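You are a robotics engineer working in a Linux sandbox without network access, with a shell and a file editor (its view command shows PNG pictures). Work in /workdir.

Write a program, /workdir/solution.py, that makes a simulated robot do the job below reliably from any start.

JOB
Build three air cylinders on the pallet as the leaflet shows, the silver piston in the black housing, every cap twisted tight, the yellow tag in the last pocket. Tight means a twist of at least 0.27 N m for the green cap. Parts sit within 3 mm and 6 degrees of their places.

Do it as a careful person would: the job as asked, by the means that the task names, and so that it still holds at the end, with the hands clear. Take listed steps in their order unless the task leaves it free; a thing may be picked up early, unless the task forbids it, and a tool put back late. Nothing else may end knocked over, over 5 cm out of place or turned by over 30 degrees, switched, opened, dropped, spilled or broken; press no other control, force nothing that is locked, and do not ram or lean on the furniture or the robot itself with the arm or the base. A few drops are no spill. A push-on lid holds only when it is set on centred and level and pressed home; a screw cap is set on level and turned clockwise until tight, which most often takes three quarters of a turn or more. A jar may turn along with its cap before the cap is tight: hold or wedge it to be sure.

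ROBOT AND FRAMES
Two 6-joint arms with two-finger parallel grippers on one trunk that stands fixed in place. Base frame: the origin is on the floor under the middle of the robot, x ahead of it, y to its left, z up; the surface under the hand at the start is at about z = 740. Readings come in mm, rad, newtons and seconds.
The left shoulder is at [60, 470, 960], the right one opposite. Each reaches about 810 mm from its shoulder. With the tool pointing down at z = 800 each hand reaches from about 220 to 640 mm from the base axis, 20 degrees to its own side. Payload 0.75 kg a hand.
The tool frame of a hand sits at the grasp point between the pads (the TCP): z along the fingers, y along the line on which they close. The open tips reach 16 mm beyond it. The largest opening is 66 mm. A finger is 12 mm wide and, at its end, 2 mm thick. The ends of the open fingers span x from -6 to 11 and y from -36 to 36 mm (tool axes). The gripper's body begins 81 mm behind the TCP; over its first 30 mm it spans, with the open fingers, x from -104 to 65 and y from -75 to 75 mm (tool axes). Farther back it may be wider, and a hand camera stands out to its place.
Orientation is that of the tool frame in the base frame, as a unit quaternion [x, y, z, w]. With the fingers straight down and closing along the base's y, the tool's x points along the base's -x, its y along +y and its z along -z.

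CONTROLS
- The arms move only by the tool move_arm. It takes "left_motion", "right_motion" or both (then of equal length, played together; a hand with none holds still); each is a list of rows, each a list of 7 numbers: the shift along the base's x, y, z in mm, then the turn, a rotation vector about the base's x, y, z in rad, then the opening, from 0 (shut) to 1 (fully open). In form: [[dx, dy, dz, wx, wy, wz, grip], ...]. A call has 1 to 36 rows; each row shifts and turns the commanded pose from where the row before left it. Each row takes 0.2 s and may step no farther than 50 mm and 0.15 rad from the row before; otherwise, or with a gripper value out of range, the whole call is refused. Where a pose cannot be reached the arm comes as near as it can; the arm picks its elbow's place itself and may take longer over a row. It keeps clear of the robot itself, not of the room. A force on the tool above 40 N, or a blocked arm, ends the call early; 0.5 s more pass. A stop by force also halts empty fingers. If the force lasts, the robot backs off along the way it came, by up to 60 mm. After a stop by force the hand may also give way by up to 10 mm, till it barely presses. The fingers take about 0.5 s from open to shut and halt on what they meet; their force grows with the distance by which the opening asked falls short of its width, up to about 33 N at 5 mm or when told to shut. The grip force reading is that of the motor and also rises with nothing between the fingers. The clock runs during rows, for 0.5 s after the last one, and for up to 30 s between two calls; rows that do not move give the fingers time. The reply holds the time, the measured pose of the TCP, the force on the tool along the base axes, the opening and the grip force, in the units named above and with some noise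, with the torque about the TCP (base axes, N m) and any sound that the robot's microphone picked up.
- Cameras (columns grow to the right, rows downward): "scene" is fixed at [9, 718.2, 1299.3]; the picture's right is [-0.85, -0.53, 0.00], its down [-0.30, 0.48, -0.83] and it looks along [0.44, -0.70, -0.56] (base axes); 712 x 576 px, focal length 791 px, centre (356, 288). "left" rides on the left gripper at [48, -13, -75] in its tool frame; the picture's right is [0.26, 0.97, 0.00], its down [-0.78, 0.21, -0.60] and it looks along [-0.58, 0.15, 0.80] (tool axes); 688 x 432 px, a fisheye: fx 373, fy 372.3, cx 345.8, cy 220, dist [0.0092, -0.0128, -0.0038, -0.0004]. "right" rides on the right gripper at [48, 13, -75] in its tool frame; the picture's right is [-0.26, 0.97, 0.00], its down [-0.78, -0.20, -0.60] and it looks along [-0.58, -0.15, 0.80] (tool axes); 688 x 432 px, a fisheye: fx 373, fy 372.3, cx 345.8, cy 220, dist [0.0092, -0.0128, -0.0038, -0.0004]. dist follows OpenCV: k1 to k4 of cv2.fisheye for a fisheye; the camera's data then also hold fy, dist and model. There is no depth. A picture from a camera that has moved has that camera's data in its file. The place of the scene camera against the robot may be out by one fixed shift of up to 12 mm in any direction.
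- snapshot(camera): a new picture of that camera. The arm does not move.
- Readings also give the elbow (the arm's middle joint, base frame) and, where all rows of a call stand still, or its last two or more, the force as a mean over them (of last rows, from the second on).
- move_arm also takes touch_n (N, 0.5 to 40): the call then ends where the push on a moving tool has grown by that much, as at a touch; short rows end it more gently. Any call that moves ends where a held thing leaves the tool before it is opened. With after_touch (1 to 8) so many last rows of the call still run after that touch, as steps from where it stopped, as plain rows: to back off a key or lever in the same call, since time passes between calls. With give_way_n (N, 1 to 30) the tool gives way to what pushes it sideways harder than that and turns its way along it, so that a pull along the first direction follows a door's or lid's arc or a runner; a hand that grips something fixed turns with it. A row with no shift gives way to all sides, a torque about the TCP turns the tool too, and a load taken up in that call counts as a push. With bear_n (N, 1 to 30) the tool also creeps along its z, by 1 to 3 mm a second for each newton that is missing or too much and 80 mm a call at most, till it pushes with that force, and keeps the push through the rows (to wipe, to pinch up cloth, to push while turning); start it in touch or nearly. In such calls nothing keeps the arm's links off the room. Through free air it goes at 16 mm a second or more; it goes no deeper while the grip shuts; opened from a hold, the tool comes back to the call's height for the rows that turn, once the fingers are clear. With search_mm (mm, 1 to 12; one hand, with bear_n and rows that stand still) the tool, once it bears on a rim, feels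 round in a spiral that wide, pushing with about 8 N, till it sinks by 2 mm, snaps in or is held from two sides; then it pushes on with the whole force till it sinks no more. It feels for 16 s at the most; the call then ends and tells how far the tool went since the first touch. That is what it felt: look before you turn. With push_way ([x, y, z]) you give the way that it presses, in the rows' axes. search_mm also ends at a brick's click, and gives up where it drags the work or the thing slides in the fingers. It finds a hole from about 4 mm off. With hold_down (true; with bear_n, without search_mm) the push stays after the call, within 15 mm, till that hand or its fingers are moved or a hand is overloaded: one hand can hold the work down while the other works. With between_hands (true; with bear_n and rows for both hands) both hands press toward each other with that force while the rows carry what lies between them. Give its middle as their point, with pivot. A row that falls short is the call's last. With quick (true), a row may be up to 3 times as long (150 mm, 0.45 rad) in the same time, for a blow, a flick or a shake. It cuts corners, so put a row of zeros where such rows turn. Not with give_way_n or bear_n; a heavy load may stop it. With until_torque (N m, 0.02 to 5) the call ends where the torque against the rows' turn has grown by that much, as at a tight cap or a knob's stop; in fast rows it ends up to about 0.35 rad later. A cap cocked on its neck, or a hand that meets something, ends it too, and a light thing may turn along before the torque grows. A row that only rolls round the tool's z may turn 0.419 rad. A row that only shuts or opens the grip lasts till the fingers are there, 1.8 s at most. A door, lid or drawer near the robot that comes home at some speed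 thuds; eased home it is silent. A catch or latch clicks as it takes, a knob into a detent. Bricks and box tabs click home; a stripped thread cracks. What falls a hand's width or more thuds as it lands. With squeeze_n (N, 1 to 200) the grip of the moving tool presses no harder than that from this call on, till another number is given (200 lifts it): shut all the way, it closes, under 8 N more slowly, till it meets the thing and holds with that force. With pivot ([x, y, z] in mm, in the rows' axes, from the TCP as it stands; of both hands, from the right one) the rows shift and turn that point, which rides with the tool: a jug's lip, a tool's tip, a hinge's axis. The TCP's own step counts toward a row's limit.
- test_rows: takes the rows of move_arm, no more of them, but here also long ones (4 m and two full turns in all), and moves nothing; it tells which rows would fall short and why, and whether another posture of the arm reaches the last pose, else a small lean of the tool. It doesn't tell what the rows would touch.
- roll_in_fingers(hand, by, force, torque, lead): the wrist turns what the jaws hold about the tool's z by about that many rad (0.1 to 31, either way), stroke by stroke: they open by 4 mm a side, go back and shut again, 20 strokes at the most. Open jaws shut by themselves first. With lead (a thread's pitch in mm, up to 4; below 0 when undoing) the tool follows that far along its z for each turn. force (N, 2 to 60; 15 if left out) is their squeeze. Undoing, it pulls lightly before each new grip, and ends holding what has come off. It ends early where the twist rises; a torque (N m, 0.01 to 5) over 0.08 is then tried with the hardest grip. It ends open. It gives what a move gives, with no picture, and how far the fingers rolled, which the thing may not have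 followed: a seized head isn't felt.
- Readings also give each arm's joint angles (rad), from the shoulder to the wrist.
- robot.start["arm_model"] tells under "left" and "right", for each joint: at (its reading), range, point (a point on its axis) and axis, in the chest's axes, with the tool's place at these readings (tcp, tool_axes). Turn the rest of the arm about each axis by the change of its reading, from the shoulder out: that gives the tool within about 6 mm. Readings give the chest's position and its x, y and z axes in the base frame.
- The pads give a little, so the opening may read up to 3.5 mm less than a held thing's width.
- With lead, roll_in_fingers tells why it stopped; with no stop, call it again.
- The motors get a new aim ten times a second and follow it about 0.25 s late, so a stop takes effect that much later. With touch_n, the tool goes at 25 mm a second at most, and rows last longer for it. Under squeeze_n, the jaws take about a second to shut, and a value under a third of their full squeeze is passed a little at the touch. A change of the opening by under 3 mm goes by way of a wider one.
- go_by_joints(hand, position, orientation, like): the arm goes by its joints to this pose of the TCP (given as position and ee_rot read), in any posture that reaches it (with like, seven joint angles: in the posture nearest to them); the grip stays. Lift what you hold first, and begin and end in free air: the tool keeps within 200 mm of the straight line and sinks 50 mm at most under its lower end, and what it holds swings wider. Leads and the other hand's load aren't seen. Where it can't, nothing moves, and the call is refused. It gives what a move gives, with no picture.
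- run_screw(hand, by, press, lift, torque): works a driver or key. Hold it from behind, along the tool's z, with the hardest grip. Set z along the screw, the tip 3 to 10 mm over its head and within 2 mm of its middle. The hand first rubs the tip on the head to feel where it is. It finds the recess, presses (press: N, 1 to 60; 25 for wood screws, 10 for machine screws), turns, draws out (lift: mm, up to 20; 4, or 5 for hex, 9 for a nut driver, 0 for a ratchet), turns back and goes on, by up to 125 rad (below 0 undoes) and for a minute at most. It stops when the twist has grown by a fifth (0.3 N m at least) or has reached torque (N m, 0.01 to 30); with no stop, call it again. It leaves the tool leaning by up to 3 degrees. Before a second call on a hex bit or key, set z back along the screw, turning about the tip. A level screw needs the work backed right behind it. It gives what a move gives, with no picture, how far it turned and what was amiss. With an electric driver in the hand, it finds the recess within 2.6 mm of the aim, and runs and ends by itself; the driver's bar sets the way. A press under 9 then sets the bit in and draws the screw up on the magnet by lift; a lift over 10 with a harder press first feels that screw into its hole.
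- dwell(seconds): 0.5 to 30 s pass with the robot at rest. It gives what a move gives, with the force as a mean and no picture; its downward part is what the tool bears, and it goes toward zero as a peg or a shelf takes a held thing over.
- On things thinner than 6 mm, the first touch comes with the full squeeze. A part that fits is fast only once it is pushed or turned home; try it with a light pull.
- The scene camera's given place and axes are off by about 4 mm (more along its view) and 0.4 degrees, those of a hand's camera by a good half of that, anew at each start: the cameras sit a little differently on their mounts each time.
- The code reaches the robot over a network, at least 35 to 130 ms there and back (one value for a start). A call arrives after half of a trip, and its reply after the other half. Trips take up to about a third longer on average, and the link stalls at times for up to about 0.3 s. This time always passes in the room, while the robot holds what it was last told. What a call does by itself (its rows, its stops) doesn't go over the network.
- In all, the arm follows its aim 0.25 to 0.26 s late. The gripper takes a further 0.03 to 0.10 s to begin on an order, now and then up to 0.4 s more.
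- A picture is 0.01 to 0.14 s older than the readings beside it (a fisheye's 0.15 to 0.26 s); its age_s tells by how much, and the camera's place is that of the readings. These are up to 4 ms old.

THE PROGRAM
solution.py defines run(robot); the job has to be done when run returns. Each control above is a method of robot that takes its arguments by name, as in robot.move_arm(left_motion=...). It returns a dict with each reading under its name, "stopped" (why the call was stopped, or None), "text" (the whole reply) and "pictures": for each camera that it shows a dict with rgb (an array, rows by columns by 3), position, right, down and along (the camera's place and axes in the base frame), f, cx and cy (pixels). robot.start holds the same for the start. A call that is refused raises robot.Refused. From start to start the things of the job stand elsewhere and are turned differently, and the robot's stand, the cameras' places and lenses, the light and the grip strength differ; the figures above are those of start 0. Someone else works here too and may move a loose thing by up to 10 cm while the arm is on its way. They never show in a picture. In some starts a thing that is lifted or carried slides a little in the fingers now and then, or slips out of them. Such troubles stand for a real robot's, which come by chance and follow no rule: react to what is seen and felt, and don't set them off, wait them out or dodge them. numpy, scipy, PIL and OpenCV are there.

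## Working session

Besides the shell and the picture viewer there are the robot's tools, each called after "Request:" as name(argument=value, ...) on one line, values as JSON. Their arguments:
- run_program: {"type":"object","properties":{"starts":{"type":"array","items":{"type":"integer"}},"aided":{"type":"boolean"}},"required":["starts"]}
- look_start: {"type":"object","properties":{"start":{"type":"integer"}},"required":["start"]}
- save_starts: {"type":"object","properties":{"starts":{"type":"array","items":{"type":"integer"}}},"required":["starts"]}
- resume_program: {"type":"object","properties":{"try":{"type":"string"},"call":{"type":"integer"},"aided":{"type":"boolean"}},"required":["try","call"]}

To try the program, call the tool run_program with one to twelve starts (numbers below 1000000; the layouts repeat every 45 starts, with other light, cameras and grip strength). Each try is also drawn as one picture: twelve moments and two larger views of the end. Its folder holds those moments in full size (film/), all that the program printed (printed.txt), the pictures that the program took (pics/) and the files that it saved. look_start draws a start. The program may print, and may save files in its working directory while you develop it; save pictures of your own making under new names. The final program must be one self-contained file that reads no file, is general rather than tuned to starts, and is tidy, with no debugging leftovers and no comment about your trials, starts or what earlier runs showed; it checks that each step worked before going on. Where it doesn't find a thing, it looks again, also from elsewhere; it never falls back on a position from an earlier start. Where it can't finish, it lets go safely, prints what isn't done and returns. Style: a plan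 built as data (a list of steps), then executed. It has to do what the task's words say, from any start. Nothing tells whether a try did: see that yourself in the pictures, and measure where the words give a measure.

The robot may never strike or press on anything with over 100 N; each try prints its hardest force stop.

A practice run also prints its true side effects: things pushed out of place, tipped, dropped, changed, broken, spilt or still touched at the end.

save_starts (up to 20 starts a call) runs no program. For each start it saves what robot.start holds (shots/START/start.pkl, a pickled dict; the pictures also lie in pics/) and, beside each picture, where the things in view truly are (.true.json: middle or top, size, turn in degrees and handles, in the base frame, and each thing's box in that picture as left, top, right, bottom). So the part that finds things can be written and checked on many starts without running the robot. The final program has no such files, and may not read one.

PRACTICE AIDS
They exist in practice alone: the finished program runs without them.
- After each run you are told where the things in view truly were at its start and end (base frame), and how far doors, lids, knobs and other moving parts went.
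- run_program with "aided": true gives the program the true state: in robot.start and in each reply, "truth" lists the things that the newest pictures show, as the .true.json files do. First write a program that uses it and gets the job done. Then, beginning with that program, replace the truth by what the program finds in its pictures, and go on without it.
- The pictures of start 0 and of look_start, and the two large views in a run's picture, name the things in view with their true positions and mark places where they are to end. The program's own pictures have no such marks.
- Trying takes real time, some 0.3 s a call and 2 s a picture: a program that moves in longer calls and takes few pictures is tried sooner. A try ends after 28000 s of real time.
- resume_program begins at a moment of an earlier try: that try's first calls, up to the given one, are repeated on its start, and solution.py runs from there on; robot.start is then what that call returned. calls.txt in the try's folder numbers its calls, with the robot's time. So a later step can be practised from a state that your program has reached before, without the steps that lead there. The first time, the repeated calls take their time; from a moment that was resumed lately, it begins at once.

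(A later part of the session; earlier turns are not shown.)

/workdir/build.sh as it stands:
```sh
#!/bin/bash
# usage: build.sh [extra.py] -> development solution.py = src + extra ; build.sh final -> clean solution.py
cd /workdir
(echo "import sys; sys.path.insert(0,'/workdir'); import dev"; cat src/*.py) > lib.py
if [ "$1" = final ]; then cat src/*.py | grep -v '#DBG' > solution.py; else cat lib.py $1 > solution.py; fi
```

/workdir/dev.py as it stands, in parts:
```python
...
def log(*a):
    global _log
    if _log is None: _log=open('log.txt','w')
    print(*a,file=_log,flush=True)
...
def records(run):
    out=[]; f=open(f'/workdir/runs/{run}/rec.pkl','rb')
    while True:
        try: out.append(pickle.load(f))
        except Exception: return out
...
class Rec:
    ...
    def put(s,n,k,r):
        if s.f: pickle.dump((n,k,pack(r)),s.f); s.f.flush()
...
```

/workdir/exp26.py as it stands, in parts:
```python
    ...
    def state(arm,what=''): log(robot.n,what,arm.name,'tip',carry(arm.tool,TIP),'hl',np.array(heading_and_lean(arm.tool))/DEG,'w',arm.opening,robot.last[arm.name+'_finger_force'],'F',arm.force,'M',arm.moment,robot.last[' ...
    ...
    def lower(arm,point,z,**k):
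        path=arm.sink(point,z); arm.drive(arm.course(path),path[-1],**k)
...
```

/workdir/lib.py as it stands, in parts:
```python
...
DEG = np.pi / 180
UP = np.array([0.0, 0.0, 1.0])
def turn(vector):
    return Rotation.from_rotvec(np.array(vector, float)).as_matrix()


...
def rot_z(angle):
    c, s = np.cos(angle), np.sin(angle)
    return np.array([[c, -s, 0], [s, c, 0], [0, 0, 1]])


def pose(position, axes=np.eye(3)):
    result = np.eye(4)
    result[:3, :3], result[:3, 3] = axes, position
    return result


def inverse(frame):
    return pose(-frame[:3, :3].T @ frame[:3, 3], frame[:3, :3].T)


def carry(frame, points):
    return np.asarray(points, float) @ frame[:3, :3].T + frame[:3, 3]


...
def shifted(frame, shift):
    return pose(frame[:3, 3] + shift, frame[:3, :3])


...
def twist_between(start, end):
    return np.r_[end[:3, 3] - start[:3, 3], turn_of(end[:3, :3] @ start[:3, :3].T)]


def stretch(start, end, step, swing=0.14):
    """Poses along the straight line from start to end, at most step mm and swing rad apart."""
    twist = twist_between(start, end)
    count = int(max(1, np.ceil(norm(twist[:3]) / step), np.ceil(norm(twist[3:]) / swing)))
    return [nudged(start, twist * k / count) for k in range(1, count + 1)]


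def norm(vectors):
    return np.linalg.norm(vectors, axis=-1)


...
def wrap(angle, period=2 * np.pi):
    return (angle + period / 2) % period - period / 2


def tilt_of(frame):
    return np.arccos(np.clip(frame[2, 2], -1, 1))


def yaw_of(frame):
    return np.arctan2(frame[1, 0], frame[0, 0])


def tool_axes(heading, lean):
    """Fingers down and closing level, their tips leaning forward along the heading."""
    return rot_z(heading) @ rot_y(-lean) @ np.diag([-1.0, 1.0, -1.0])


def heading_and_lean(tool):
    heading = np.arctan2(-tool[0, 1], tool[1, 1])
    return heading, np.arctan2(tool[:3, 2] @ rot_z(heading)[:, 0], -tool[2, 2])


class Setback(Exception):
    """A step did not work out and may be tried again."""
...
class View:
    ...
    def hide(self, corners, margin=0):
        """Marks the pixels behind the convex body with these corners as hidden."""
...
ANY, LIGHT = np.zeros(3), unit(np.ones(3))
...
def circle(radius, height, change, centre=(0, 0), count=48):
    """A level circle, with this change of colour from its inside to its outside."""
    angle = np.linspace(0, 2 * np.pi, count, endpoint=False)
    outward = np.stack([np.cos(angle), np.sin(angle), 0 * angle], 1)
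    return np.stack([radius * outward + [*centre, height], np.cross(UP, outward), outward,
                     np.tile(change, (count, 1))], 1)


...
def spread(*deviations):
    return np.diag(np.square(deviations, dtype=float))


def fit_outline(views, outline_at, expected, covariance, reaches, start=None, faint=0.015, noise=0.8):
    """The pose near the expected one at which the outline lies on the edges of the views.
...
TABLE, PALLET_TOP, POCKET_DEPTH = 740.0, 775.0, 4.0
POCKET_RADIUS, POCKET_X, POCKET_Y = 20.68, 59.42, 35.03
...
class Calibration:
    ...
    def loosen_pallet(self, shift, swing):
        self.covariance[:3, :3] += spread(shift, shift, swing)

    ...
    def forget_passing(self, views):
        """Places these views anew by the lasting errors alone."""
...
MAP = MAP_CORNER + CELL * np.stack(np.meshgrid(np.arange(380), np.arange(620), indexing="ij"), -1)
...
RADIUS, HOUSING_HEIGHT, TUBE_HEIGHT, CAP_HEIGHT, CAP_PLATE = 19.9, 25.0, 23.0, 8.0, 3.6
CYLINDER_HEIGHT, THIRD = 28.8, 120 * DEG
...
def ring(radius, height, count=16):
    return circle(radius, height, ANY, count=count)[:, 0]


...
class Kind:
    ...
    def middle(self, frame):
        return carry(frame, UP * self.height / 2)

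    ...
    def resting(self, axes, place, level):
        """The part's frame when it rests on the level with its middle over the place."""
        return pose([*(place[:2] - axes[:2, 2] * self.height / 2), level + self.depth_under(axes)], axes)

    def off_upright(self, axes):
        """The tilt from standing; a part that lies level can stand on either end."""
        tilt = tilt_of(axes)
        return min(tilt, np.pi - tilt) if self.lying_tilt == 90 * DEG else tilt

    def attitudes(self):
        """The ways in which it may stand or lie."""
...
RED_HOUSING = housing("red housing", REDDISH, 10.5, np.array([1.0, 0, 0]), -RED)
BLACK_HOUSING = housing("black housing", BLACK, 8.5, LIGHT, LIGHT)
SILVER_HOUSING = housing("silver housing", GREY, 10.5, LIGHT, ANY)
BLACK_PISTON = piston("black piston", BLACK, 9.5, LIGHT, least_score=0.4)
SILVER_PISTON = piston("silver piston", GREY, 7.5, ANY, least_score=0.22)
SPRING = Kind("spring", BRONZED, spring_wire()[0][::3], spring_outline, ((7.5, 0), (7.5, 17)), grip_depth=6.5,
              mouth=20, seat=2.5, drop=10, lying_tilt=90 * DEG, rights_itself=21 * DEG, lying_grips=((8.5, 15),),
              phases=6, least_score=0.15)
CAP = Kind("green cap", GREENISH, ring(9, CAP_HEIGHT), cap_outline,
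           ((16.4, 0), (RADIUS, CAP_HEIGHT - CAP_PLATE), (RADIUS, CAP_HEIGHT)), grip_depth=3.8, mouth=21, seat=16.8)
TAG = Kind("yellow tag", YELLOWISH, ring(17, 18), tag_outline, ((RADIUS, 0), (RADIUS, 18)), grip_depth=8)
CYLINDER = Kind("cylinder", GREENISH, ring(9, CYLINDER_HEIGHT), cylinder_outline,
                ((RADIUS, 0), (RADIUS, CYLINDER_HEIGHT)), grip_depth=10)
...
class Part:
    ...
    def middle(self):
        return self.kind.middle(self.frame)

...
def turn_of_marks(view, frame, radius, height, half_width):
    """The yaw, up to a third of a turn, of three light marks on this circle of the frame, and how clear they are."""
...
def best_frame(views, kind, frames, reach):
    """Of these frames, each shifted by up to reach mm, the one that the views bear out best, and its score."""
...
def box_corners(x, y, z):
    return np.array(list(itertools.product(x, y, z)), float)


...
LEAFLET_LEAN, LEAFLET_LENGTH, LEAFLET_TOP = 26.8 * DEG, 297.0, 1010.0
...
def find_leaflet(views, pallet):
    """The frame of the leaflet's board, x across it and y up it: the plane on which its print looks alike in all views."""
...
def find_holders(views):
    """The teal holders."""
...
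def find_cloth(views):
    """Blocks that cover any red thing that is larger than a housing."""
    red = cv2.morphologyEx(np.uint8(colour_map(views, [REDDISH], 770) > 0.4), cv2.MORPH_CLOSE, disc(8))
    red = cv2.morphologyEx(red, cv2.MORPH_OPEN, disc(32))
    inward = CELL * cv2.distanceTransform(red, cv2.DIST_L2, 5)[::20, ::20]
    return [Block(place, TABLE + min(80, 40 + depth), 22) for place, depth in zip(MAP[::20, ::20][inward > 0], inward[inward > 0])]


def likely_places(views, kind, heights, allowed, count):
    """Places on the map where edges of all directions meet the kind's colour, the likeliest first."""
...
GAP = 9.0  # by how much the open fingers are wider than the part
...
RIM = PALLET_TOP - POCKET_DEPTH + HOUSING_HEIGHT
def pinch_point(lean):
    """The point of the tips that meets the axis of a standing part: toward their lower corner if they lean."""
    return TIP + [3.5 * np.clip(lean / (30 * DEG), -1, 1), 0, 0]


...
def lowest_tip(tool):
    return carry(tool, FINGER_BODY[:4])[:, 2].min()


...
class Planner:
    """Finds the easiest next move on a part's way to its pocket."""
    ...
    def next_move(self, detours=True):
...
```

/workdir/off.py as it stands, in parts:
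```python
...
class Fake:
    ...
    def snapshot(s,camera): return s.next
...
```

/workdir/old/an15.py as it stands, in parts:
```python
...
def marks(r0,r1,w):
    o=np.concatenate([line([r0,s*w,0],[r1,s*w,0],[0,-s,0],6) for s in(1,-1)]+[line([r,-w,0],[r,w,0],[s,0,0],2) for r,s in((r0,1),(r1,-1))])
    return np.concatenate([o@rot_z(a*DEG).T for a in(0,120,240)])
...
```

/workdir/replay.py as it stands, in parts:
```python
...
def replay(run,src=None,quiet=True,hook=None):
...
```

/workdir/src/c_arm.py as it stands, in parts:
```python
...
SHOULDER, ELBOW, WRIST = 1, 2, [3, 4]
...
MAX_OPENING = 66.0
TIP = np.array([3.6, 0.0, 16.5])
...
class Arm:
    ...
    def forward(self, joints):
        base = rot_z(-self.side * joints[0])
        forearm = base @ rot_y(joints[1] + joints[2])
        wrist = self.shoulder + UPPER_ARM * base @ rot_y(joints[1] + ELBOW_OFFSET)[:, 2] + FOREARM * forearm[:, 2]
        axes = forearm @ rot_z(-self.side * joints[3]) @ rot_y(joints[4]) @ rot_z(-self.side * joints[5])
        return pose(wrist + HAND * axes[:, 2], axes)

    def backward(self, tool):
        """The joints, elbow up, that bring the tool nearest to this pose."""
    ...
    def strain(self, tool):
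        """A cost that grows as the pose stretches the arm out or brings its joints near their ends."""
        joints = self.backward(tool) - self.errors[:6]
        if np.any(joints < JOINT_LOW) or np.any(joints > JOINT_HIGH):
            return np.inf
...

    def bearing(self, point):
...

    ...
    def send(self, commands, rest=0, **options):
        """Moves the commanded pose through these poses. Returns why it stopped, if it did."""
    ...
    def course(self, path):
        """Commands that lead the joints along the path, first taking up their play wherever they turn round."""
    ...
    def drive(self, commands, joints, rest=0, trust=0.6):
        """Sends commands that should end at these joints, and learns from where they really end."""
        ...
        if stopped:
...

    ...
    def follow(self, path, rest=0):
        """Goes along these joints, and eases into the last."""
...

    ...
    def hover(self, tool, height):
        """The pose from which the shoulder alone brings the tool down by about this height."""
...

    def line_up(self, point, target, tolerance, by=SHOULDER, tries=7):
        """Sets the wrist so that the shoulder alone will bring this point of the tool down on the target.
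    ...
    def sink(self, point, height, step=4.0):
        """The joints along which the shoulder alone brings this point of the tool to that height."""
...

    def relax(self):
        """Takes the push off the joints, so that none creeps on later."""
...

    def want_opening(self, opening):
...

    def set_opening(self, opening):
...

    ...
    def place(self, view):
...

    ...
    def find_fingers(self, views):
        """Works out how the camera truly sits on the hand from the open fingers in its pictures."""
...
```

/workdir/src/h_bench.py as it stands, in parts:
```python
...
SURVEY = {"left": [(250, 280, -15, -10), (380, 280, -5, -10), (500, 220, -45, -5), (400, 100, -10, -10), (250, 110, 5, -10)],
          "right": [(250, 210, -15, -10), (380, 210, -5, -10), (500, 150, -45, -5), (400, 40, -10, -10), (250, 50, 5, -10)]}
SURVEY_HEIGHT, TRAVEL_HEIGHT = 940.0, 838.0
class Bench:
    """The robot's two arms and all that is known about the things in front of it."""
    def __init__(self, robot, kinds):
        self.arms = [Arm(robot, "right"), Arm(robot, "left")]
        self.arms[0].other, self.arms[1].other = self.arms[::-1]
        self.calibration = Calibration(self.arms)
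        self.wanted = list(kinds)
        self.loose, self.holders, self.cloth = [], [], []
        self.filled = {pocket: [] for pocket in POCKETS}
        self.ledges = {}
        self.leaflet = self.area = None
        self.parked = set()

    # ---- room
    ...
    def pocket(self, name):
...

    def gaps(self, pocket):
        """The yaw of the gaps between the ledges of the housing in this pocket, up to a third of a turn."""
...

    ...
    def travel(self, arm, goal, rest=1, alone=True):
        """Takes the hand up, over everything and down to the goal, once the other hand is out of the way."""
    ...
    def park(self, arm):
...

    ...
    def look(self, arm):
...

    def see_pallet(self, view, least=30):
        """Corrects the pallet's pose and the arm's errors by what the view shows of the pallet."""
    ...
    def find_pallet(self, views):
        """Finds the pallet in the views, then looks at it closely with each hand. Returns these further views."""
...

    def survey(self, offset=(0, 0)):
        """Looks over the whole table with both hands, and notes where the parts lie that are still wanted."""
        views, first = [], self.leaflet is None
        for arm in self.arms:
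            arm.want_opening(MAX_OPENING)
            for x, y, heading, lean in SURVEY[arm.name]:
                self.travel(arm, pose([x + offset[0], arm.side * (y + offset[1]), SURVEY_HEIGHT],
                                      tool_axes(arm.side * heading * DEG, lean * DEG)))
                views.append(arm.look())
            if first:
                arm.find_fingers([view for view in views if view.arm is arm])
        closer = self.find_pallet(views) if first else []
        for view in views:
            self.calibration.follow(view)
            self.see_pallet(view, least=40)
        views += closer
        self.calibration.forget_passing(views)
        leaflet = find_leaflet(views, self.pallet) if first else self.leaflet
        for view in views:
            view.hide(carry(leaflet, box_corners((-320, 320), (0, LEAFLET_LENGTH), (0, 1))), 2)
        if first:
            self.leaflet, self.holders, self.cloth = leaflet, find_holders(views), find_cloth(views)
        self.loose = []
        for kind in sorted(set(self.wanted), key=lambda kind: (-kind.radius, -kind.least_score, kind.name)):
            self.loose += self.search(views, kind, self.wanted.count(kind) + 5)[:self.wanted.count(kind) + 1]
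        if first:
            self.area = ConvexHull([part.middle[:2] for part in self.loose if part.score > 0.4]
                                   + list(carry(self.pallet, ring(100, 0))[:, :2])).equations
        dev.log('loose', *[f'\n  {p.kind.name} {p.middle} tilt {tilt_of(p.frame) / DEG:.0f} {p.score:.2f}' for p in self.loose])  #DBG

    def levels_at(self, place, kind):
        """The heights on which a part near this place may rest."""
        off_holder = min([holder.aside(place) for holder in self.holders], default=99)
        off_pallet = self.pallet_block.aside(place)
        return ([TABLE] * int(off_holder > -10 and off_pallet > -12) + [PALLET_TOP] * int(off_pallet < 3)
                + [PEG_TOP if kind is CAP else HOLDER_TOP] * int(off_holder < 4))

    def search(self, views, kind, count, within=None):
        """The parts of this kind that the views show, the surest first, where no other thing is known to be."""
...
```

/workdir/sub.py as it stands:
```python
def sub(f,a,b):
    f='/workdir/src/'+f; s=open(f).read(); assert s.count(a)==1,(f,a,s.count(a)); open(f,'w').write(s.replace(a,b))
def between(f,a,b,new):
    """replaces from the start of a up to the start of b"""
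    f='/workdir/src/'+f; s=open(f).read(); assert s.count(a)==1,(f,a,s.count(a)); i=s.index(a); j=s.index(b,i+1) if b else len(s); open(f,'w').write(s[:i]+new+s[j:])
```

```bash
cd /workdir; cat > src/j_handling.py <<'E'


# ---------------------------------------------------------------------------- handling a part

LOOKOUT_HEIGHT = 812.0


def backed_off(tool, distance=30.0):
    """The pose drawn back along the fingers by this distance at least, and till they are above all parts."""
    return tool @ pose([0, 0, -max(distance, (LOOKOUT_HEIGHT - lowest_tip(tool)) / -tool[2, 2])])


def refit(view, kind, frame, shift, lift, tilt, reaches=(4, 3, 2.5)):
    """Fits the part's outline near this frame, from which it may be off by about so much."""
    covariance, axis = spread(shift, shift, lift, tilt, tilt, 0.12 * norm(frame[:2, 2]) + 0.001), frame[:3, 2]
    covariance[3:, 3:] += np.outer(axis, axis) * 0.4 ** 2 * (kind.phases > 1)
    return fit_outline([view], kind.outline, frame, covariance, reaches)


def with_marks(view, frame):
    """A cap's frame, turned so that its x points at one of its marks."""
    yaw, clear = turn_of_marks(view, frame, 15, CAP_HEIGHT, 4)
    dev.log('  marks %.0f %.2f' % (yaw / DEG, clear))  #DBG
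    return frame @ pose([0, 0, 0], rot_z(yaw - yaw_of(frame))) if clear > 0.3 else frame


def hide_part(view, kind, frame):
    view.hide(carry(frame, np.concatenate([ring(radius, height) for radius, height in kind.profile])), 3)


@dataclass
class Load:
    """A part in a hand, with its frame in the tool's."""
    arm: Arm
    part: Part
    held: np.ndarray
    width: float

    @property
    def frame(self):
        return self.arm.tool @ self.held

    def upright_at(self, foot, tool, yaw=None):
        """The pose, turned much like this one, at which the part stands upright with its foot there."""
        axes = turn(np.cross(tool[:3, :3] @ self.held[:3, 2], UP)) @ tool[:3, :3]
        if yaw is not None:
            axes = rot_z(wrap(yaw - yaw_of(axes @ self.held[:3, :3]), THIRD)) @ axes
        return pose(foot - axes @ self.held[:3, 3], axes)

    def feel(self):
        if not self.width - 3.5 < self.arm.opening < self.width + 2:
            raise Setback(f"the {self.arm.name} hand does not hold the {self.part.kind.name}")

    def see(self, view):
        """Corrects where the part sits in the fingers, and marks what it hides in the view."""
        self.feel()
        kind = self.part.kind
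        fit = refit(view, kind, self.frame, 1.2, 1.0, 0.025, (8, 5, 3, 2.5))
        dev.log('  held', kind.name, fit.matched, fit.shown, twist_between(self.held, inverse(self.arm.tool) @ fit.frame) * [1, 1, 1, 57, 57, 57], (inverse(self.arm.tool) @ fit.frame)[:3, 3])  #DBG
        self.held = inverse(self.arm.tool) @ (with_marks(view, fit.frame) if kind is CAP else fit.frame)
        hide_part(view, kind, self.frame)


class Handler:
    """Takes parts up, sets them down and puts them into their places."""

    def __init__(self, bench):
        self.bench = bench
        self.load = None

    def sight(self, view, part):
        """Finds the part in a close view, near where it is thought to be. Returns whether it is there."""
        kind, places = part.kind, [part.middle]
        if kind is SPRING:
            places = likely_places([view], kind, part.level, norm(MAP - part.middle[:2]) < 18, 2)
        score, frame = max((best_frame([view], kind, [kind.resting(axes, place, part.level) for axes in kind.attitudes()],
                                       4 if kind is SPRING else 13) for place in places),
                           key=lambda result: result[0], default=(0, None))
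        dev.log(' sight', kind.name, '%.2f' % score, frame is not None and (kind.middle(frame), kind.middle(frame) - part.middle, round(tilt_of(frame) / DEG)), dev.near(part.middle))  #DBG
        if score > kind.least_score:
            part.frame, part.score = frame, max(part.score, score)
            return self.refine(view, part, 2.0)
        return False

    @staticmethod
    def refine(view, part, doubt):
        fit = refit(view, part.kind, part.frame, doubt, doubt, 0.003, (6, 4, 3, 2.5))
        dev.log('  refine', fit.matched, fit.shown, twist_between(part.frame, fit.frame) * [1, 1, 1, 57, 57, 57], part.kind.middle(fit.frame))  #DBG
        part.frame = with_marks(view, fit.frame) if part.kind is CAP else fit.frame
        return fit.share > 0.35

    def approach(self, planner):
        """Brings a hand over the part and looks, till what it sees bears the planned move out. None if the part is gone."""
        move, part = planner.next_move(), planner.part
        for _ in range(4):
            if move.cost == np.inf:
                raise Setback(f"there is no way to take the {part.kind.name}")
            dev.log(dev.n(), 'plan', part.kind.name, '%.1f' % move.cost, move.pick.arm.name, np.array(heading_and_lean(move.pick.tool) + heading_and_lean(move.put.tool)) / DEG, move.spot)  #DBG
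            arm, lookout = move.pick.arm, backed_off(move.pick.tool)
            arm.want_opening(MAX_OPENING)
            self.bench.travel(arm, lookout)
            if not self.sight(self.bench.look(arm), part):
                return None
            move = planner.next_move()
            if move.cost < np.inf and move.pick.arm is arm and norm(twist_between(lookout, move.pick.tool)[3:]) < 18 * DEG:
                return move
        raise Setback(f"the {part.kind.name} looks different from each side")

    def pick(self, part, grasp):
        arm, seen = grasp.arm, part.middle
        arm.want_opening(grasp.opening)
        arm.move(arm.hover(grasp.tool, grasp.entry + 8), step=15, rest=1)
        if not self.refine(self.bench.look(arm), part, 1.0):
            raise Setback(f"the {part.kind.name} is no longer under the hand")
        point = pinch_point(heading_and_lean(grasp.tool)[1])
        target = carry(grasp.tool, point) + part.middle - seen
        arm.line_up(point, target, 0.7)
        path = arm.sink(point, target[2] - 3.5 * (not part.upright))
        arm.drive(arm.course(path), path[-1])
        arm.relax()
        dev.log(dev.n(), ' pick error', carry(arm.tool, point) - target, 'opening %.1f' % arm.opening)  #DBG
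        if part.upright and abs(carry(arm.tool, point) - target)[2] > (1.3 if part.kind is CAP else 2.5):
            arm.line_up(point, target, 1.0, by=ELBOW, tries=4)
            arm.relax()
            dev.log(dev.n(), ' pick error', carry(arm.tool, point) - target)  #DBG
        arm.set_opening(0)
        held = inverse(arm.tool) @ part.frame
        held[1, 3] -= part.kind.middle(held)[1]
        dev.log(dev.n(), ' shut %.1f' % arm.opening, held[:3, 3])  #DBG
        Load(arm, part, held, grasp.width).feel()
        self.load = Load(arm, part, held, grasp.width)
        arm.move(shifted(arm.tool, 14 * UP), step=5, trust=0)

    def let_go(self, opening):
        """Opens the fingers and draws them back to where the camera sees the part."""
        arm, self.load = self.load.arm, None
        arm.relax()
        arm.set_opening(opening)
        tool = arm.tool
        arm.move(shifted(tool, 16 * UP), step=6)
        arm.want_opening(opening)
        arm.move(backed_off(tool, 35))
        arm.set_opening(MAX_OPENING)
        return arm

    def set_down(self, put, spot):
        load, kind = self.load, self.load.part.kind
        self.bench.travel(load.arm, backed_off(put.tool))
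        load.see(self.bench.look(load.arm))
        axes = put.tool[:3, :3] @ load.held[:3, :3]
        tool = kind.resting(axes, spot, TABLE) @ inverse(load.held)
        load.arm.move(shifted(tool, 8 * UP), step=15)
        load.arm.move(shifted(tool, -3 * UP), step=3, trust=0)
        dev.log(dev.n(), ' set down', twist_between(tool, load.arm.tool)[:3], 'tilt %.0f' % (tilt_of(load.frame) / DEG), load.arm.force)  #DBG
        stands = kind.off_upright(axes) < 45 * DEG
        load.part.frame = kind.resting(rot_z(yaw_of(axes)) if stands else axes, spot, TABLE)
        load.part.level = TABLE
        self.let_go(min(2 * kind.radius + GAP + 4, MAX_OPENING))

    def see_pocket(self, view, pocket):
        """The middle of the pocket, or that of the housing in it, at the level of the pallet's top."""
        self.bench.calibration.loosen_pallet(0.5, 0.3 * DEG)
        seen = self.bench.see_pallet(view)
        expected, doubt = pose(self.bench.pocket(pocket)), 0.4 if seen else 2.0
        reaches = (3, 2.5) if seen else (9, 6, 4, 3, 2.5)
        if self.bench.filled[pocket]:
            fit = refit(view, self.bench.filled[pocket][0], shifted(expected, -POCKET_DEPTH * UP), doubt + 0.5, doubt, 0.003,
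                        (5, *reaches) if seen else reaches)
            fit.frame = shifted(fit.frame, POCKET_DEPTH * UP)
        else:
            fit = fit_outline([view], lambda eye: circle(POCKET_RADIUS, 0, LIGHT, count=80), expected,
                              spread(doubt, doubt, doubt, 0.003, 0.003, 0.001), reaches)
        dev.log('  pocket', seen and (seen.matched, seen.shown), fit.matched, fit.shown, fit.frame[:3, 3] - expected[:3, 3], self.bench.calibration.state[:3] * [1, 1, 57.3])  #DBG
        if fit.matched < 15 and not seen:
            raise Setback(f"the {pocket} pocket is not to be seen")
        return fit.frame[:3, 3]

    def insert(self, put, pocket):
        """Lowers the load into its place and lets go. Returns the arm that did it."""
        load, arm, kind = self.load, self.load.arm, self.load.part.kind
        yaw = self.bench.gaps(pocket) if kind is CAP else None
        mouth = self.bench.pocket(pocket) + UP * kind.mouth
        for attempt in range(4):
            lookout = load.upright_at(mouth, put.tool, yaw) @ pose([-10, 0, -42])
            if attempt:
                arm.move(shifted(arm.tool, 12 * UP), lookout, step=10, rest=1)
            else:
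                self.bench.travel(arm, lookout)
            view = self.bench.look(arm)
            hidden = copy.copy(view)
            load.see(hidden)
            mouth = self.see_pocket(hidden, pocket) + UP * kind.mouth
            if self.push_in(load.upright_at(mouth, put.tool, yaw), mouth):
                return self.let_go(put.opening)
        raise Setback(f"the {kind.name} does not go in")

    def push_in(self, tool, mouth):
        """Takes the load's foot to the mouth and down from there. Returns whether it has gone in."""
        arm, kind, foot = self.load.arm, self.load.part.kind, self.load.held[:3, 3]
        depth = kind.mouth - kind.seat - kind.drop
        if kind.mouth:
            depth = min(depth + 2 * bool(kind.drop), lowest_tip(tool) - mouth[2] + kind.mouth + PALLET_TOP - RIM - bool(kind.drop))
        arm.move(arm.hover(tool, 7), step=10)
        lined = arm.line_up(foot, mouth, 0.4)
        path = arm.sink(foot, mouth[2] - 1.5, step=3)
        entered = arm.forward(path[-1])
        path += map(arm.backward, stretch(entered, shifted(entered, UP * (1.5 - depth - 3 * (not kind.drop))), 2.5))
        arm.drive(arm.course(path), path[-1], trust=0)
        self.load.feel()
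        gone = mouth[2] - self.load.frame[2, 3]
        dev.log(dev.n(), ' pushed', kind.name, lined, 'depth %.1f' % depth, self.load.frame[:3, 3] - mouth, arm.force, 'tips %.1f' % lowest_tip(arm.tool))  #DBG
        dev.peek(arm)  #DBG
        return gone > (3.5 if kind.drop else depth - 1.6)
E
cat > src/k_twist.py <<'E'


# ---------------------------------------------------------------------------- tightening a cap

MEETING = np.array([340.0, 50.0, 900.0])  # where one hand holds a cylinder's foot for the other, y to its own side
SIDE_GRIP = np.array([TIP[0], 0.0, 11.0])
SIDE_GRIP_HEIGHT, RIM_GRIP_DEPTH = 6.0, 2.6


class Twister:
    """Tightens the cap of a lifted cylinder: the other hand holds the housing, which would turn along in its pocket."""

    def __init__(self, handler, housing):
        self.handler, self.bench, self.housing = handler, handler.bench, housing
        self.load, self.arm, self.helper = handler.load, handler.load.arm, handler.load.arm.other

    def present(self):
        """Holds the cylinder out in the middle, the hand leaning away from the helper's side."""
        foot = MEETING * [1, self.arm.side, 1]
        lean = heading_and_lean(self.arm.tool)[1]
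        headings = self.arm.bearing(foot) + np.arange(-45, 46, 15) * DEG
        tools = [self.load.upright_at(foot, pose(foot, tool_axes(heading, lean))) for heading in headings]
        self.carrying = min(tools, key=lambda tool: self.arm.strain(tool) + tool[1, 2] * self.arm.side)
        self.bench.travel(self.arm, self.carrying)
        self.load.see(self.bench.look(self.arm))

    def hold_housing(self):
        helper, axes = self.helper, tool_axes(self.arm.side * 97 * DEG, 90 * DEG)
        frame = self.load.frame

        def tool(back):
            return pose(carry(frame, UP * SIDE_GRIP_HEIGHT) - axes @ (SIDE_GRIP + [0, 0, back]), axes)

        helper.want_opening(62)
        self.bench.travel(helper, tool(80), rest=0, alone=False)
        for back, doubt, reaches in ((50, 5, (22, 15, 10, 6, 4, 3)), (25, 1.5, (8, 5, 3, 2.5))):
            helper.move(tool(back), step=10, rest=1)
            fit = refit(self.bench.look(helper), self.housing, frame, doubt, doubt, 0.015, reaches)
            dev.log(dev.n(), ' side', fit.matched, fit.shown, twist_between(frame, fit.frame) * [1, 1, 1, 57, 57, 57])  #DBG
            if fit.share < 0.4:
                raise Setback(f"the {helper.name} hand does not make out the housing")
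            frame = fit.frame
        helper.move(tool(0), step=7)
        target = carry(tool(0), SIDE_GRIP)
        dev.log(dev.n(), ' side error', carry(helper.tool, SIDE_GRIP) - target)  #DBG
        helper.line_up(SIDE_GRIP, target, 1.2, by=ELBOW, tries=4)
        helper.relax()
        dev.log(dev.n(), ' side error', carry(helper.tool, SIDE_GRIP) - target)  #DBG
        helper.set_opening(0)
        Load(helper, self.load.part, frame, self.load.width).feel()

    def see_cylinder(self, frame, doubt):
        view = self.bench.look(self.arm)
        fit = refit(view, CYLINDER, frame, doubt, doubt, 0.01, (12, 8, 5, 3, 2.5))
        dev.log(dev.n(), ' cylinder', fit.matched, fit.shown, twist_between(frame, fit.frame) * [1, 1, 1, 57, 57, 57], dev.near(fit.frame[:3, 3], 40))  #DBG
        if fit.share < 0.5:
            raise Setback("the cap is not to be seen")
        return fit.frame

    def take_again(self, axes, depth, tolerance):
        """Lets go of the cylinder that the helper holds, and takes it anew by these axes, this far under its top."""
        arm, frame = self.arm, self.load.frame
        point = pinch_point(heading_and_lean(axes)[1])
        arm.relax()
        arm.set_opening(52)
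        arm.move(shifted(arm.tool, UP * (frame[2, 3] + CYLINDER_HEIGHT + 7 - lowest_tip(arm.tool))), step=5)
        arm.move(pose(carry(frame, UP * (CYLINDER_HEIGHT + 10)) - axes @ point, axes), rest=1)
        frame = self.see_cylinder(frame, 2.5)
        target = carry(frame, UP * (CYLINDER_HEIGHT - depth))
        arm.move(pose(target - axes @ point, axes), step=4)
        for _ in range(3):
            arm.line_up(point, target, 0.7 * tolerance, by=ELBOW, tries=5)
            arm.relax()
            frame = self.see_cylinder(frame, 1.0)
            target = carry(frame, UP * (CYLINDER_HEIGHT - depth))
            dev.log(dev.n(), ' regrip error', carry(arm.tool, point) - target)  #DBG
            if abs(carry(arm.tool, point) - target).max() < tolerance:
                break
        arm.set_opening(0)
        self.load.held = inverse(arm.tool) @ frame
        self.load.held[1, 3] -= carry(inverse(arm.tool), target)[1]
        self.load.feel()

    def twist(self):
        arm, axis = self.arm, pose(TIP)
        for k in range(dev.STEPS):
            arm.send([arm.command @ axis @ pose([0, 0, 0], rot_z(5 * DEG)) @ inverse(axis)])
            lag = (arm.backward(arm.command) - arm.backward(arm.read))[5]
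            dev.log(dev.n(), 'h %.1f tau %.2f lag %.3f' % (heading_and_lean(arm.read)[0] / DEG, arm.moment @ arm.read[:3, 2], lag), 'pinch %.2f' % ((arm.moment - np.cross(arm.read[:3, :3] @ TIP / 1000, arm.force)) @ arm.read[:3, 2]), 'helper', self.helper.moment, arm.force, self.helper.force, arm.opening, dev.sound())  #DBG
            if k % 4 == 3: dev.peek(arm); dev.log('    ', dev.near(self.load.frame[:3, 3], 40))  #DBG
            if abs(lag) > dev.LAG: break

    def release_housing(self):
        self.helper.relax()
        self.helper.set_opening(62)
        self.helper.move(self.helper.tool @ pose([0, 0, -80]), step=10)
        self.bench.park(self.helper)

    def tighten(self):
        self.present()
        self.hold_housing()
        frame = self.load.frame
        axes = tool_axes(self.arm.bearing(frame[:3, 3]) + 60 * DEG, 0)
        self.take_again(turn(np.cross(UP, frame[:3, 2])) @ axes, RIM_GRIP_DEPTH, 1.0)
        self.twist()
        self.take_again(self.carrying[:3, :3], CYLINDER.grip_depth - 1, 2.0)
        self.release_housing()
E
cat > src/l_job.py <<'E'


# ---------------------------------------------------------------------------- the job

@dataclass(frozen=True)
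class Step:
    action: str
    kind: Kind
    pocket: str

    def __str__(self):
        return f"{self.action} the {self.kind.name} ({self.pocket} pocket)"


CYLINDERS = {"back left": (RED_HOUSING, BLACK_PISTON, SPRING),
             "back right": (BLACK_HOUSING, SILVER_PISTON, SPRING),
             "front right": (SILVER_HOUSING, BLACK_PISTON, SPRING)}
PLAN = ([Step("fit", kinds[layer], pocket) for layer in range(3) for pocket, kinds in CYLINDERS.items()]
        + [Step(action, CAP, pocket) for pocket in CYLINDERS for action in ("fit", "tighten")]
        + [Step("fit", TAG, "front left")])
TRIES = 5


class Builder:
    """Carries out the steps of the plan and checks each."""

    def __init__(self, robot):
        self.bench = Bench(robot, [step.kind for step in PLAN if step.action == "fit"])
        self.handler = Handler(self.bench)

    def choose(self, kind, pocket):
        """The planner for that loose part of this kind which is the easiest to fit."""
        parts = sorted((part for part in self.bench.loose if part.kind is kind), key=lambda part: -part.score)
        planners = [Planner(self.bench, part, pocket) for part in parts[:self.bench.wanted.count(kind)]]
        return min(planners, key=lambda planner: planner.next_move(detours=False).cost, default=None)

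    def fit(self, kind, pocket):
        bench, handler = self.bench, self.handler
        planner = self.choose(kind, pocket)
        for _ in range(6):
            move = planner and handler.approach(planner)
            if move is None:
                bench.look_again(kind, planner and planner.part)
                planner = self.choose(kind, pocket)
                continue
            handler.pick(planner.part, move.pick)
            if move.spot is None:
                bench.loose.remove(planner.part)
                self.check(handler.insert(move.put, pocket), kind, pocket)
                bench.wanted.remove(kind)
                bench.filled[pocket].append(kind)
                return
            handler.set_down(move.put, move.spot)
            planner = Planner(bench, planner.part, pocket)
        raise Setback(f"the {kind.name} does not come within reach")

    def tighten(self, _, pocket):
        bench, handler = self.bench, self.handler
        inside, bench.filled[pocket] = bench.filled[pocket], []
        cylinder = Part(CYLINDER, pose(bench.pocket(pocket) - POCKET_DEPTH * UP), PALLET_TOP - POCKET_DEPTH)
        move = handler.approach(Planner(bench, cylinder, pocket))
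        if move is None:
            raise Setback("the cylinder is not in its pocket")
        handler.pick(cylinder, move.pick)
        Twister(handler, inside[0]).tighten()
        self.check(handler.insert(move.put, pocket), CYLINDER, pocket)
        bench.filled[pocket] = inside

    def check(self, arm, kind, pocket):
        """Looks whether the part that has just been let go sits in its place."""
        bench = self.bench
        view = bench.look(arm)
        bare = copy.copy(view)
        bare.hide(bench.pocket(pocket) + np.r_[ring(RADIUS, 0), ring(RADIUS, kind.seat + kind.height)], 3)
        bench.calibration.loosen_pallet(0.5, 0.3 * DEG)
        seen = bench.see_pallet(bare)
        view.camera = bare.camera
        expected = pose(bench.pocket(pocket) + kind.seat * UP)
        outer = (bench.filled[pocket] + [kind])[0] if kind is not CAP else CAP
        expected = pose(bench.pocket(pocket) + outer.seat * UP)
        fit = refit(view, outer, expected, 1.5, 1.5, 0.04, (9, 6, 4, 3, 2.5))
        dev.log(dev.n(), ' check', kind.name, seen and (seen.matched, seen.shown), fit.matched, fit.shown, twist_between(expected, fit.frame) * [1, 1, 1, 57, 57, 57], dev.near(expected[:3, 3], 35))  #DBG
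        if outer.name.endswith("housing"):
            yaw, clear = turn_of_marks(view, fit.frame, 16.3, HOUSING_HEIGHT, 11)
            dev.log('  ledges %.0f %.2f' % (yaw / DEG, clear))  #DBG
            bench.ledges[pocket] = yaw - yaw_of(bench.pallet)

    def carry_out(self, step):
        dev.log('=====', step, dev.clock())  #DBG
        getattr(self, step.action)(step.kind, step.pocket)


def run(robot):
    robot = dev.start(robot)  #DBG
    builder = Builder(robot)
    builder.bench.survey()
    for step in PLAN:
        builder.carry_out(step)
    for arm in builder.bench.arms:
        builder.bench.park(arm)
    dev.log('done', dev.clock())  #DBG
E
python - <<'E'
from sub import *
sub('h_bench.py','''        self.parked = set()
''','''        self.parked, self.misses = set(), []
''')
between('h_bench.py','    def survey(self, offset','    def levels_at','''    def overviews(self):
        """Pictures of the whole table by both hands, from other places each time that a part has been missed."""
        views, offset = [], 22 * rot_z(2.4 * len(self.misses))[:2, 0] * bool(self.misses)
        for arm in self.arms:
            arm.want_opening(MAX_OPENING)
            for x, y, heading, lean in SURVEY[arm.name]:
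                self.travel(arm, pose([x + offset[0], arm.side * y + offset[1], SURVEY_HEIGHT],
                                      tool_axes(arm.side * heading * DEG, lean * DEG)))
                views.append(arm.look())
        return views

    def settle(self, views, closer=()):
        """Learns from the views what they show of the pallet, and places them all by what is then known."""
        for view in views:
            self.calibration.follow(view)
            self.see_pallet(view, least=40)
        self.calibration.forget_passing([*views, *closer])

    def note_parts(self, views, kinds):
        """Notes anew where the parts of these kinds lie. What has been missed at a close look counts for less."""
        for view in views:
            view.hide(carry(self.leaflet, box_corners((-320, 320), (0, LEAFLET_LENGTH), (0, 1))), 2)
        self.loose = [part for part in self.loose if part.kind not in kinds]
        for kind in sorted(set(kinds), key=lambda kind: (-kind.radius, -kind.least_score, kind.name)):
            parts = self.search(views, kind, self.wanted.count(kind) + 5)
            for part in parts:
                part.score *= 0.6 ** sum(miss.kind is kind and norm(miss.middle - part.middle) < 12 for miss in self.misses if miss)
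            self.loose += sorted(parts, key=lambda part: -part.score)[:self.wanted.count(kind)]
        dev.log('loose', *[f'\\n  {p.kind.name} {p.middle} tilt {tilt_of(p.frame) / DEG:.0f} {p.score:.2f}' for p in self.loose if p.kind in kinds])  #DBG

    def survey(self):
        """Makes out the fingers, the pallet, the leaflet, the holders and the parts."""
        views = self.overviews()
        for arm in self.arms:
            arm.find_fingers([view for view in views if view.arm is arm])
        closer = self.find_pallet(views)
        self.settle(views, closer)
        views += closer
        self.leaflet = find_leaflet(views, self.pallet)
        for view in views:
            view.hide(carry(self.leaflet, box_corners((-320, 320), (0, LEAFLET_LENGTH), (0, 1))), 2)
        self.holders, self.cloth = find_holders(views), find_cloth(views)
        self.note_parts(views, self.wanted)
        self.area = ConvexHull([part.middle[:2] for part in self.loose if part.score > 0.4]
                               + list(carry(self.pallet, ring(100, 0))[:, :2])).equations

    def look_again(self, kind, missed):
        """Looks over the table for the parts of this kind, after one was not where it was thought to be."""
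        self.misses.append(missed)
        views = self.overviews()
        self.calibration.loosen_pallet(1, 0.5 * DEG)
        self.settle(views)
        self.note_parts(views, [kind])

''')
E
cat >> dev.py <<'E'
STEPS,LAG=24,0.075
R=None; T0=time.time()
def start(robot):
    global R,T0
    T0=time.time(); rp=None
    if os.path.exists('/workdir/replay.txt'): a=open('/workdir/replay.txt').read().split(); rp=(a[0],int(a[1]))
    R=Rec(robot,rp); return R
def n(): return R.n
def clock(): return 'call %d sim %.0f real %.0f'%(R.n,R.last['time'],time.time()-T0)
def sound():
    t=R.last.get('text',''); return [l for l in t.split('\n') if 'sound' in l.lower() or 'heard' in l.lower()] or ''
def near(p,r=25):
    return ' | '.join('%s %s y%s t%s'%(t['name'],[int(x) for x in t['centre']],t.get('yaw'),t.get('tilt')) for t in (R.truth or []) if np.linalg.norm(np.subtract(t['centre'],p))<r and 'holder' not in t['name'])
PEEK=True
def peek(arm):
    if PEEK: R.snapshot(camera=arm.name)
E
./build.sh; python -c "import lib"; grep -n "sound\|heard" -r runs/02[3-6]*/calls.txt | head -3; python - <<'E'
import dev
R=dev.records('026_start11'); print(R[100][2].keys(), R[101][2].keys())
E
```

```text
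dict_keys(['stopped', 'taken', 'truth', 'pictures']) dict_keys(['stopped', 'time', 'left_position', 'left_ee_rot', 'left_force', 'left_mean force', 'left_moment', 'left_grip_width', 'left_finger_force', 'left_joint angles', 'left_elbow', 'right_position', 'right_ee_rot', 'right_force', 'right_mean force', 'right_moment', 'right_grip_width', 'right_finger_force', 'right_joint angles', 'right_elbow', "right joints allow a turn about the tool's z of", 'chest position', 'chest axes', 'truth', 'pictures'])
```

Request:
run_program(starts=[11,2], aided=true)

```text
start 11: the program crashed; ended at 255 s after 149 calls; force stops 0; side effects: ac piston0 is still touched; picture: runs/029_start11/film.png
truly, at the start (base frame, mm): assembly pallet middle [430.0, 10.0, 757.0], turned -90.0 degrees; red housing middle [329.0, -8.0, 752.0], turned 13.0 degrees; black piston middle [387.0, -200.0, 750.0], turned 124.0 degrees; bronze spring middle [541.0, 112.0, 748.0], turned 105.0 degrees; black housing middle [229.0, -65.0, 752.0], turned -88.0 degrees; silver piston middle [456.0, -130.0, 764.0], turned 48.0 degrees; bronze spring middle [562.0, -35.0, 748.0], turned 103.0 degrees; silver housing middle [265.0, 58.0, 752.0], turned -74.0 degrees; black piston middle [525.0, -48.0, 750.0], turned -96.0 degrees; bronze spring middle [306.0, 112.0, 748.0], turned 174.0 degrees; yellow data tag middle [253.0, 171.0, 749.0], turned -92.0 degrees; green cap middle [329.0, 176.0, 765.0], turned -86.0 degrees; green cap middle [401.0, 181.0, 765.0], turned -86.0 degrees; green cap middle [473.0, 187.0, 765.0], turned -86.0 degrees; cap holder middle [401.0, 181.0, 752.0], turned -86.0 degrees; red t-shirt middle [483.0, 368.0, 764.0]
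truly, at the end (base frame, mm): assembly pallet middle [431.0, 11.0, 757.0], turned -90.0 degrees; red housing middle [467.0, 71.0, 783.0], turned -137.0 degrees; black piston middle [470.0, 75.0, 804.0], turned 62.0 degrees; bronze spring middle [541.0, 112.0, 748.0], turned 105.0 degrees; black housing middle [465.0, -49.0, 783.0], turned 93.0 degrees; silver piston middle [456.0, -130.0, 764.0], turned 48.0 degrees; bronze spring middle [562.0, -35.0, 748.0], turned 103.0 degrees; silver housing middle [396.0, -48.0, 783.0], turned -73.0 degrees; black piston middle [525.0, -48.0, 750.0], turned -96.0 degrees; bronze spring middle [306.0, 112.0, 748.0], turned 174.0 degrees; green cap middle [329.0, 176.0, 765.0], turned -86.0 degrees; green cap middle [401.0, 181.0, 765.0], turned -86.0 degrees; green cap middle [473.0, 187.0, 765.0], turned -86.0 degrees; cap holder middle [401.0, 181.0, 752.0], turned -86.0 degrees; piston holder middle [406.0, -139.0, 750.0], turned -92.0 degrees; leaflet middle [740.0, 48.0, 873.0], turned -95.0 degrees
Traceback (most recent call last):
  File "solution.py", line 1963, in run
    builder.carry_out(step)
    ~~~~~~~~~~~~~~~~~^^^^^^
  File "solution.py", line 1955, in carry_out
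    getattr(self, step.action)(step.kind, step.pocket)
    ~~~~~~~~~~~~~~~~~~~~~~~~~~^^^^^^^^^^^^^^^^^^^^^^^^
  File "solution.py", line 1914, in fit
    self.check(handler.insert(move.put, pocket), kind, pocket)
               ~~~~~~~~~~~~~~^^^^^^^^^^^^^^^^^^
  File "solution.py", line 1740, in insert
    raise Setback(f"the {kind.name} does not go in")
<run_path>.Setback: the black piston does not go in

start 2: the program crashed; ended at 252 s after 148 calls; force stops 0; side effects: ac piston2 is still touched; picture: runs/029_start2/film.png
truly, at the start (base frame, mm): assembly pallet middle [425.0, 19.0, 757.0], turned -18.0 degrees; red housing middle [264.0, 2.0, 752.0], turned -120.0 degrees; black piston middle [277.0, -186.0, 750.0], turned 125.0 degrees; bronze spring middle [305.0, -137.0, 762.0], turned -84.0 degrees; black housing middle [243.0, -71.0, 752.0], turned -82.0 degrees; silver piston middle [324.0, -106.0, 750.0], turned 20.0 degrees; bronze spring middle [457.0, -198.0, 748.0], turned -18.0 degrees; silver housing middle [409.0, 240.0, 752.0], turned 172.0 degrees; black piston middle [266.0, 108.0, 750.0], turned -23.0 degrees; bronze spring middle [273.0, 69.0, 748.0], turned 26.0 degrees; yellow data tag middle [204.0, 130.0, 749.0], turned -96.0 degrees; green cap middle [323.0, 158.0, 765.0], turned -91.0 degrees; green cap middle [395.0, 157.0, 765.0], turned -91.0 degrees; green cap middle [467.0, 155.0, 765.0], turned -91.0 degrees; piston holder middle [340.0, -145.0, 750.0], turned -90.0 degrees; cap holder middle [395.0, 157.0, 752.0], turned -91.0 degrees
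truly, at the end (base frame, mm): assembly pallet middle [424.0, 19.0, 757.0], turned -18.0 degrees; red housing middle [379.0, 70.0, 783.0], turned -120.0 degrees; black piston middle [277.0, -186.0, 750.0], turned 125.0 degrees; bronze spring middle [305.0, -137.0, 762.0], turned -84.0 degrees; black housing middle [491.0, 35.0, 783.0], turned -7.0 degrees; silver piston middle [324.0, -106.0, 750.0], turned 20.0 degrees; bronze spring middle [457.0, -198.0, 748.0], turned -18.0 degrees; silver housing middle [470.0, -31.0, 783.0], turned 52.0 degrees; black piston middle [381.0, 68.0, 804.0], turned -25.0 degrees; bronze spring middle [273.0, 69.0, 748.0], turned 26.0 degrees; yellow data tag middle [204.0, 130.0, 749.0], turned -96.0 degrees; green cap middle [323.0, 158.0, 765.0], turned -91.0 degrees; green cap middle [395.0, 157.0, 765.0], turned -91.0 degrees; green cap middle [467.0, 155.0, 765.0], turned -91.0 degrees; cap holder middle [395.0, 157.0, 752.0], turned -91.0 degrees; piston holder middle [340.0, -145.0, 750.0], turned -90.0 degrees
Traceback (most recent call last):
  File "solution.py", line 1963, in run
    builder.carry_out(step)
    ~~~~~~~~~~~~~~~~~^^^^^^
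  File "solution.py", line 1955, in carry_out
    getattr(self, step.action)(step.kind, step.pocket)
    ~~~~~~~~~~~~~~~~~~~~~~~~~~^^^^^^^^^^^^^^^^^^^^^^^^
  File "solution.py", line 1914, in fit
    self.check(handler.insert(move.put, pocket), kind, pocket)
               ~~~~~~~~~~~~~~^^^^^^^^^^^^^^^^^^
  File "solution.py", line 1740, in insert
    raise Setback(f"the {kind.name} does not go in")
<run_path>.Setback: the black piston does not go in
```

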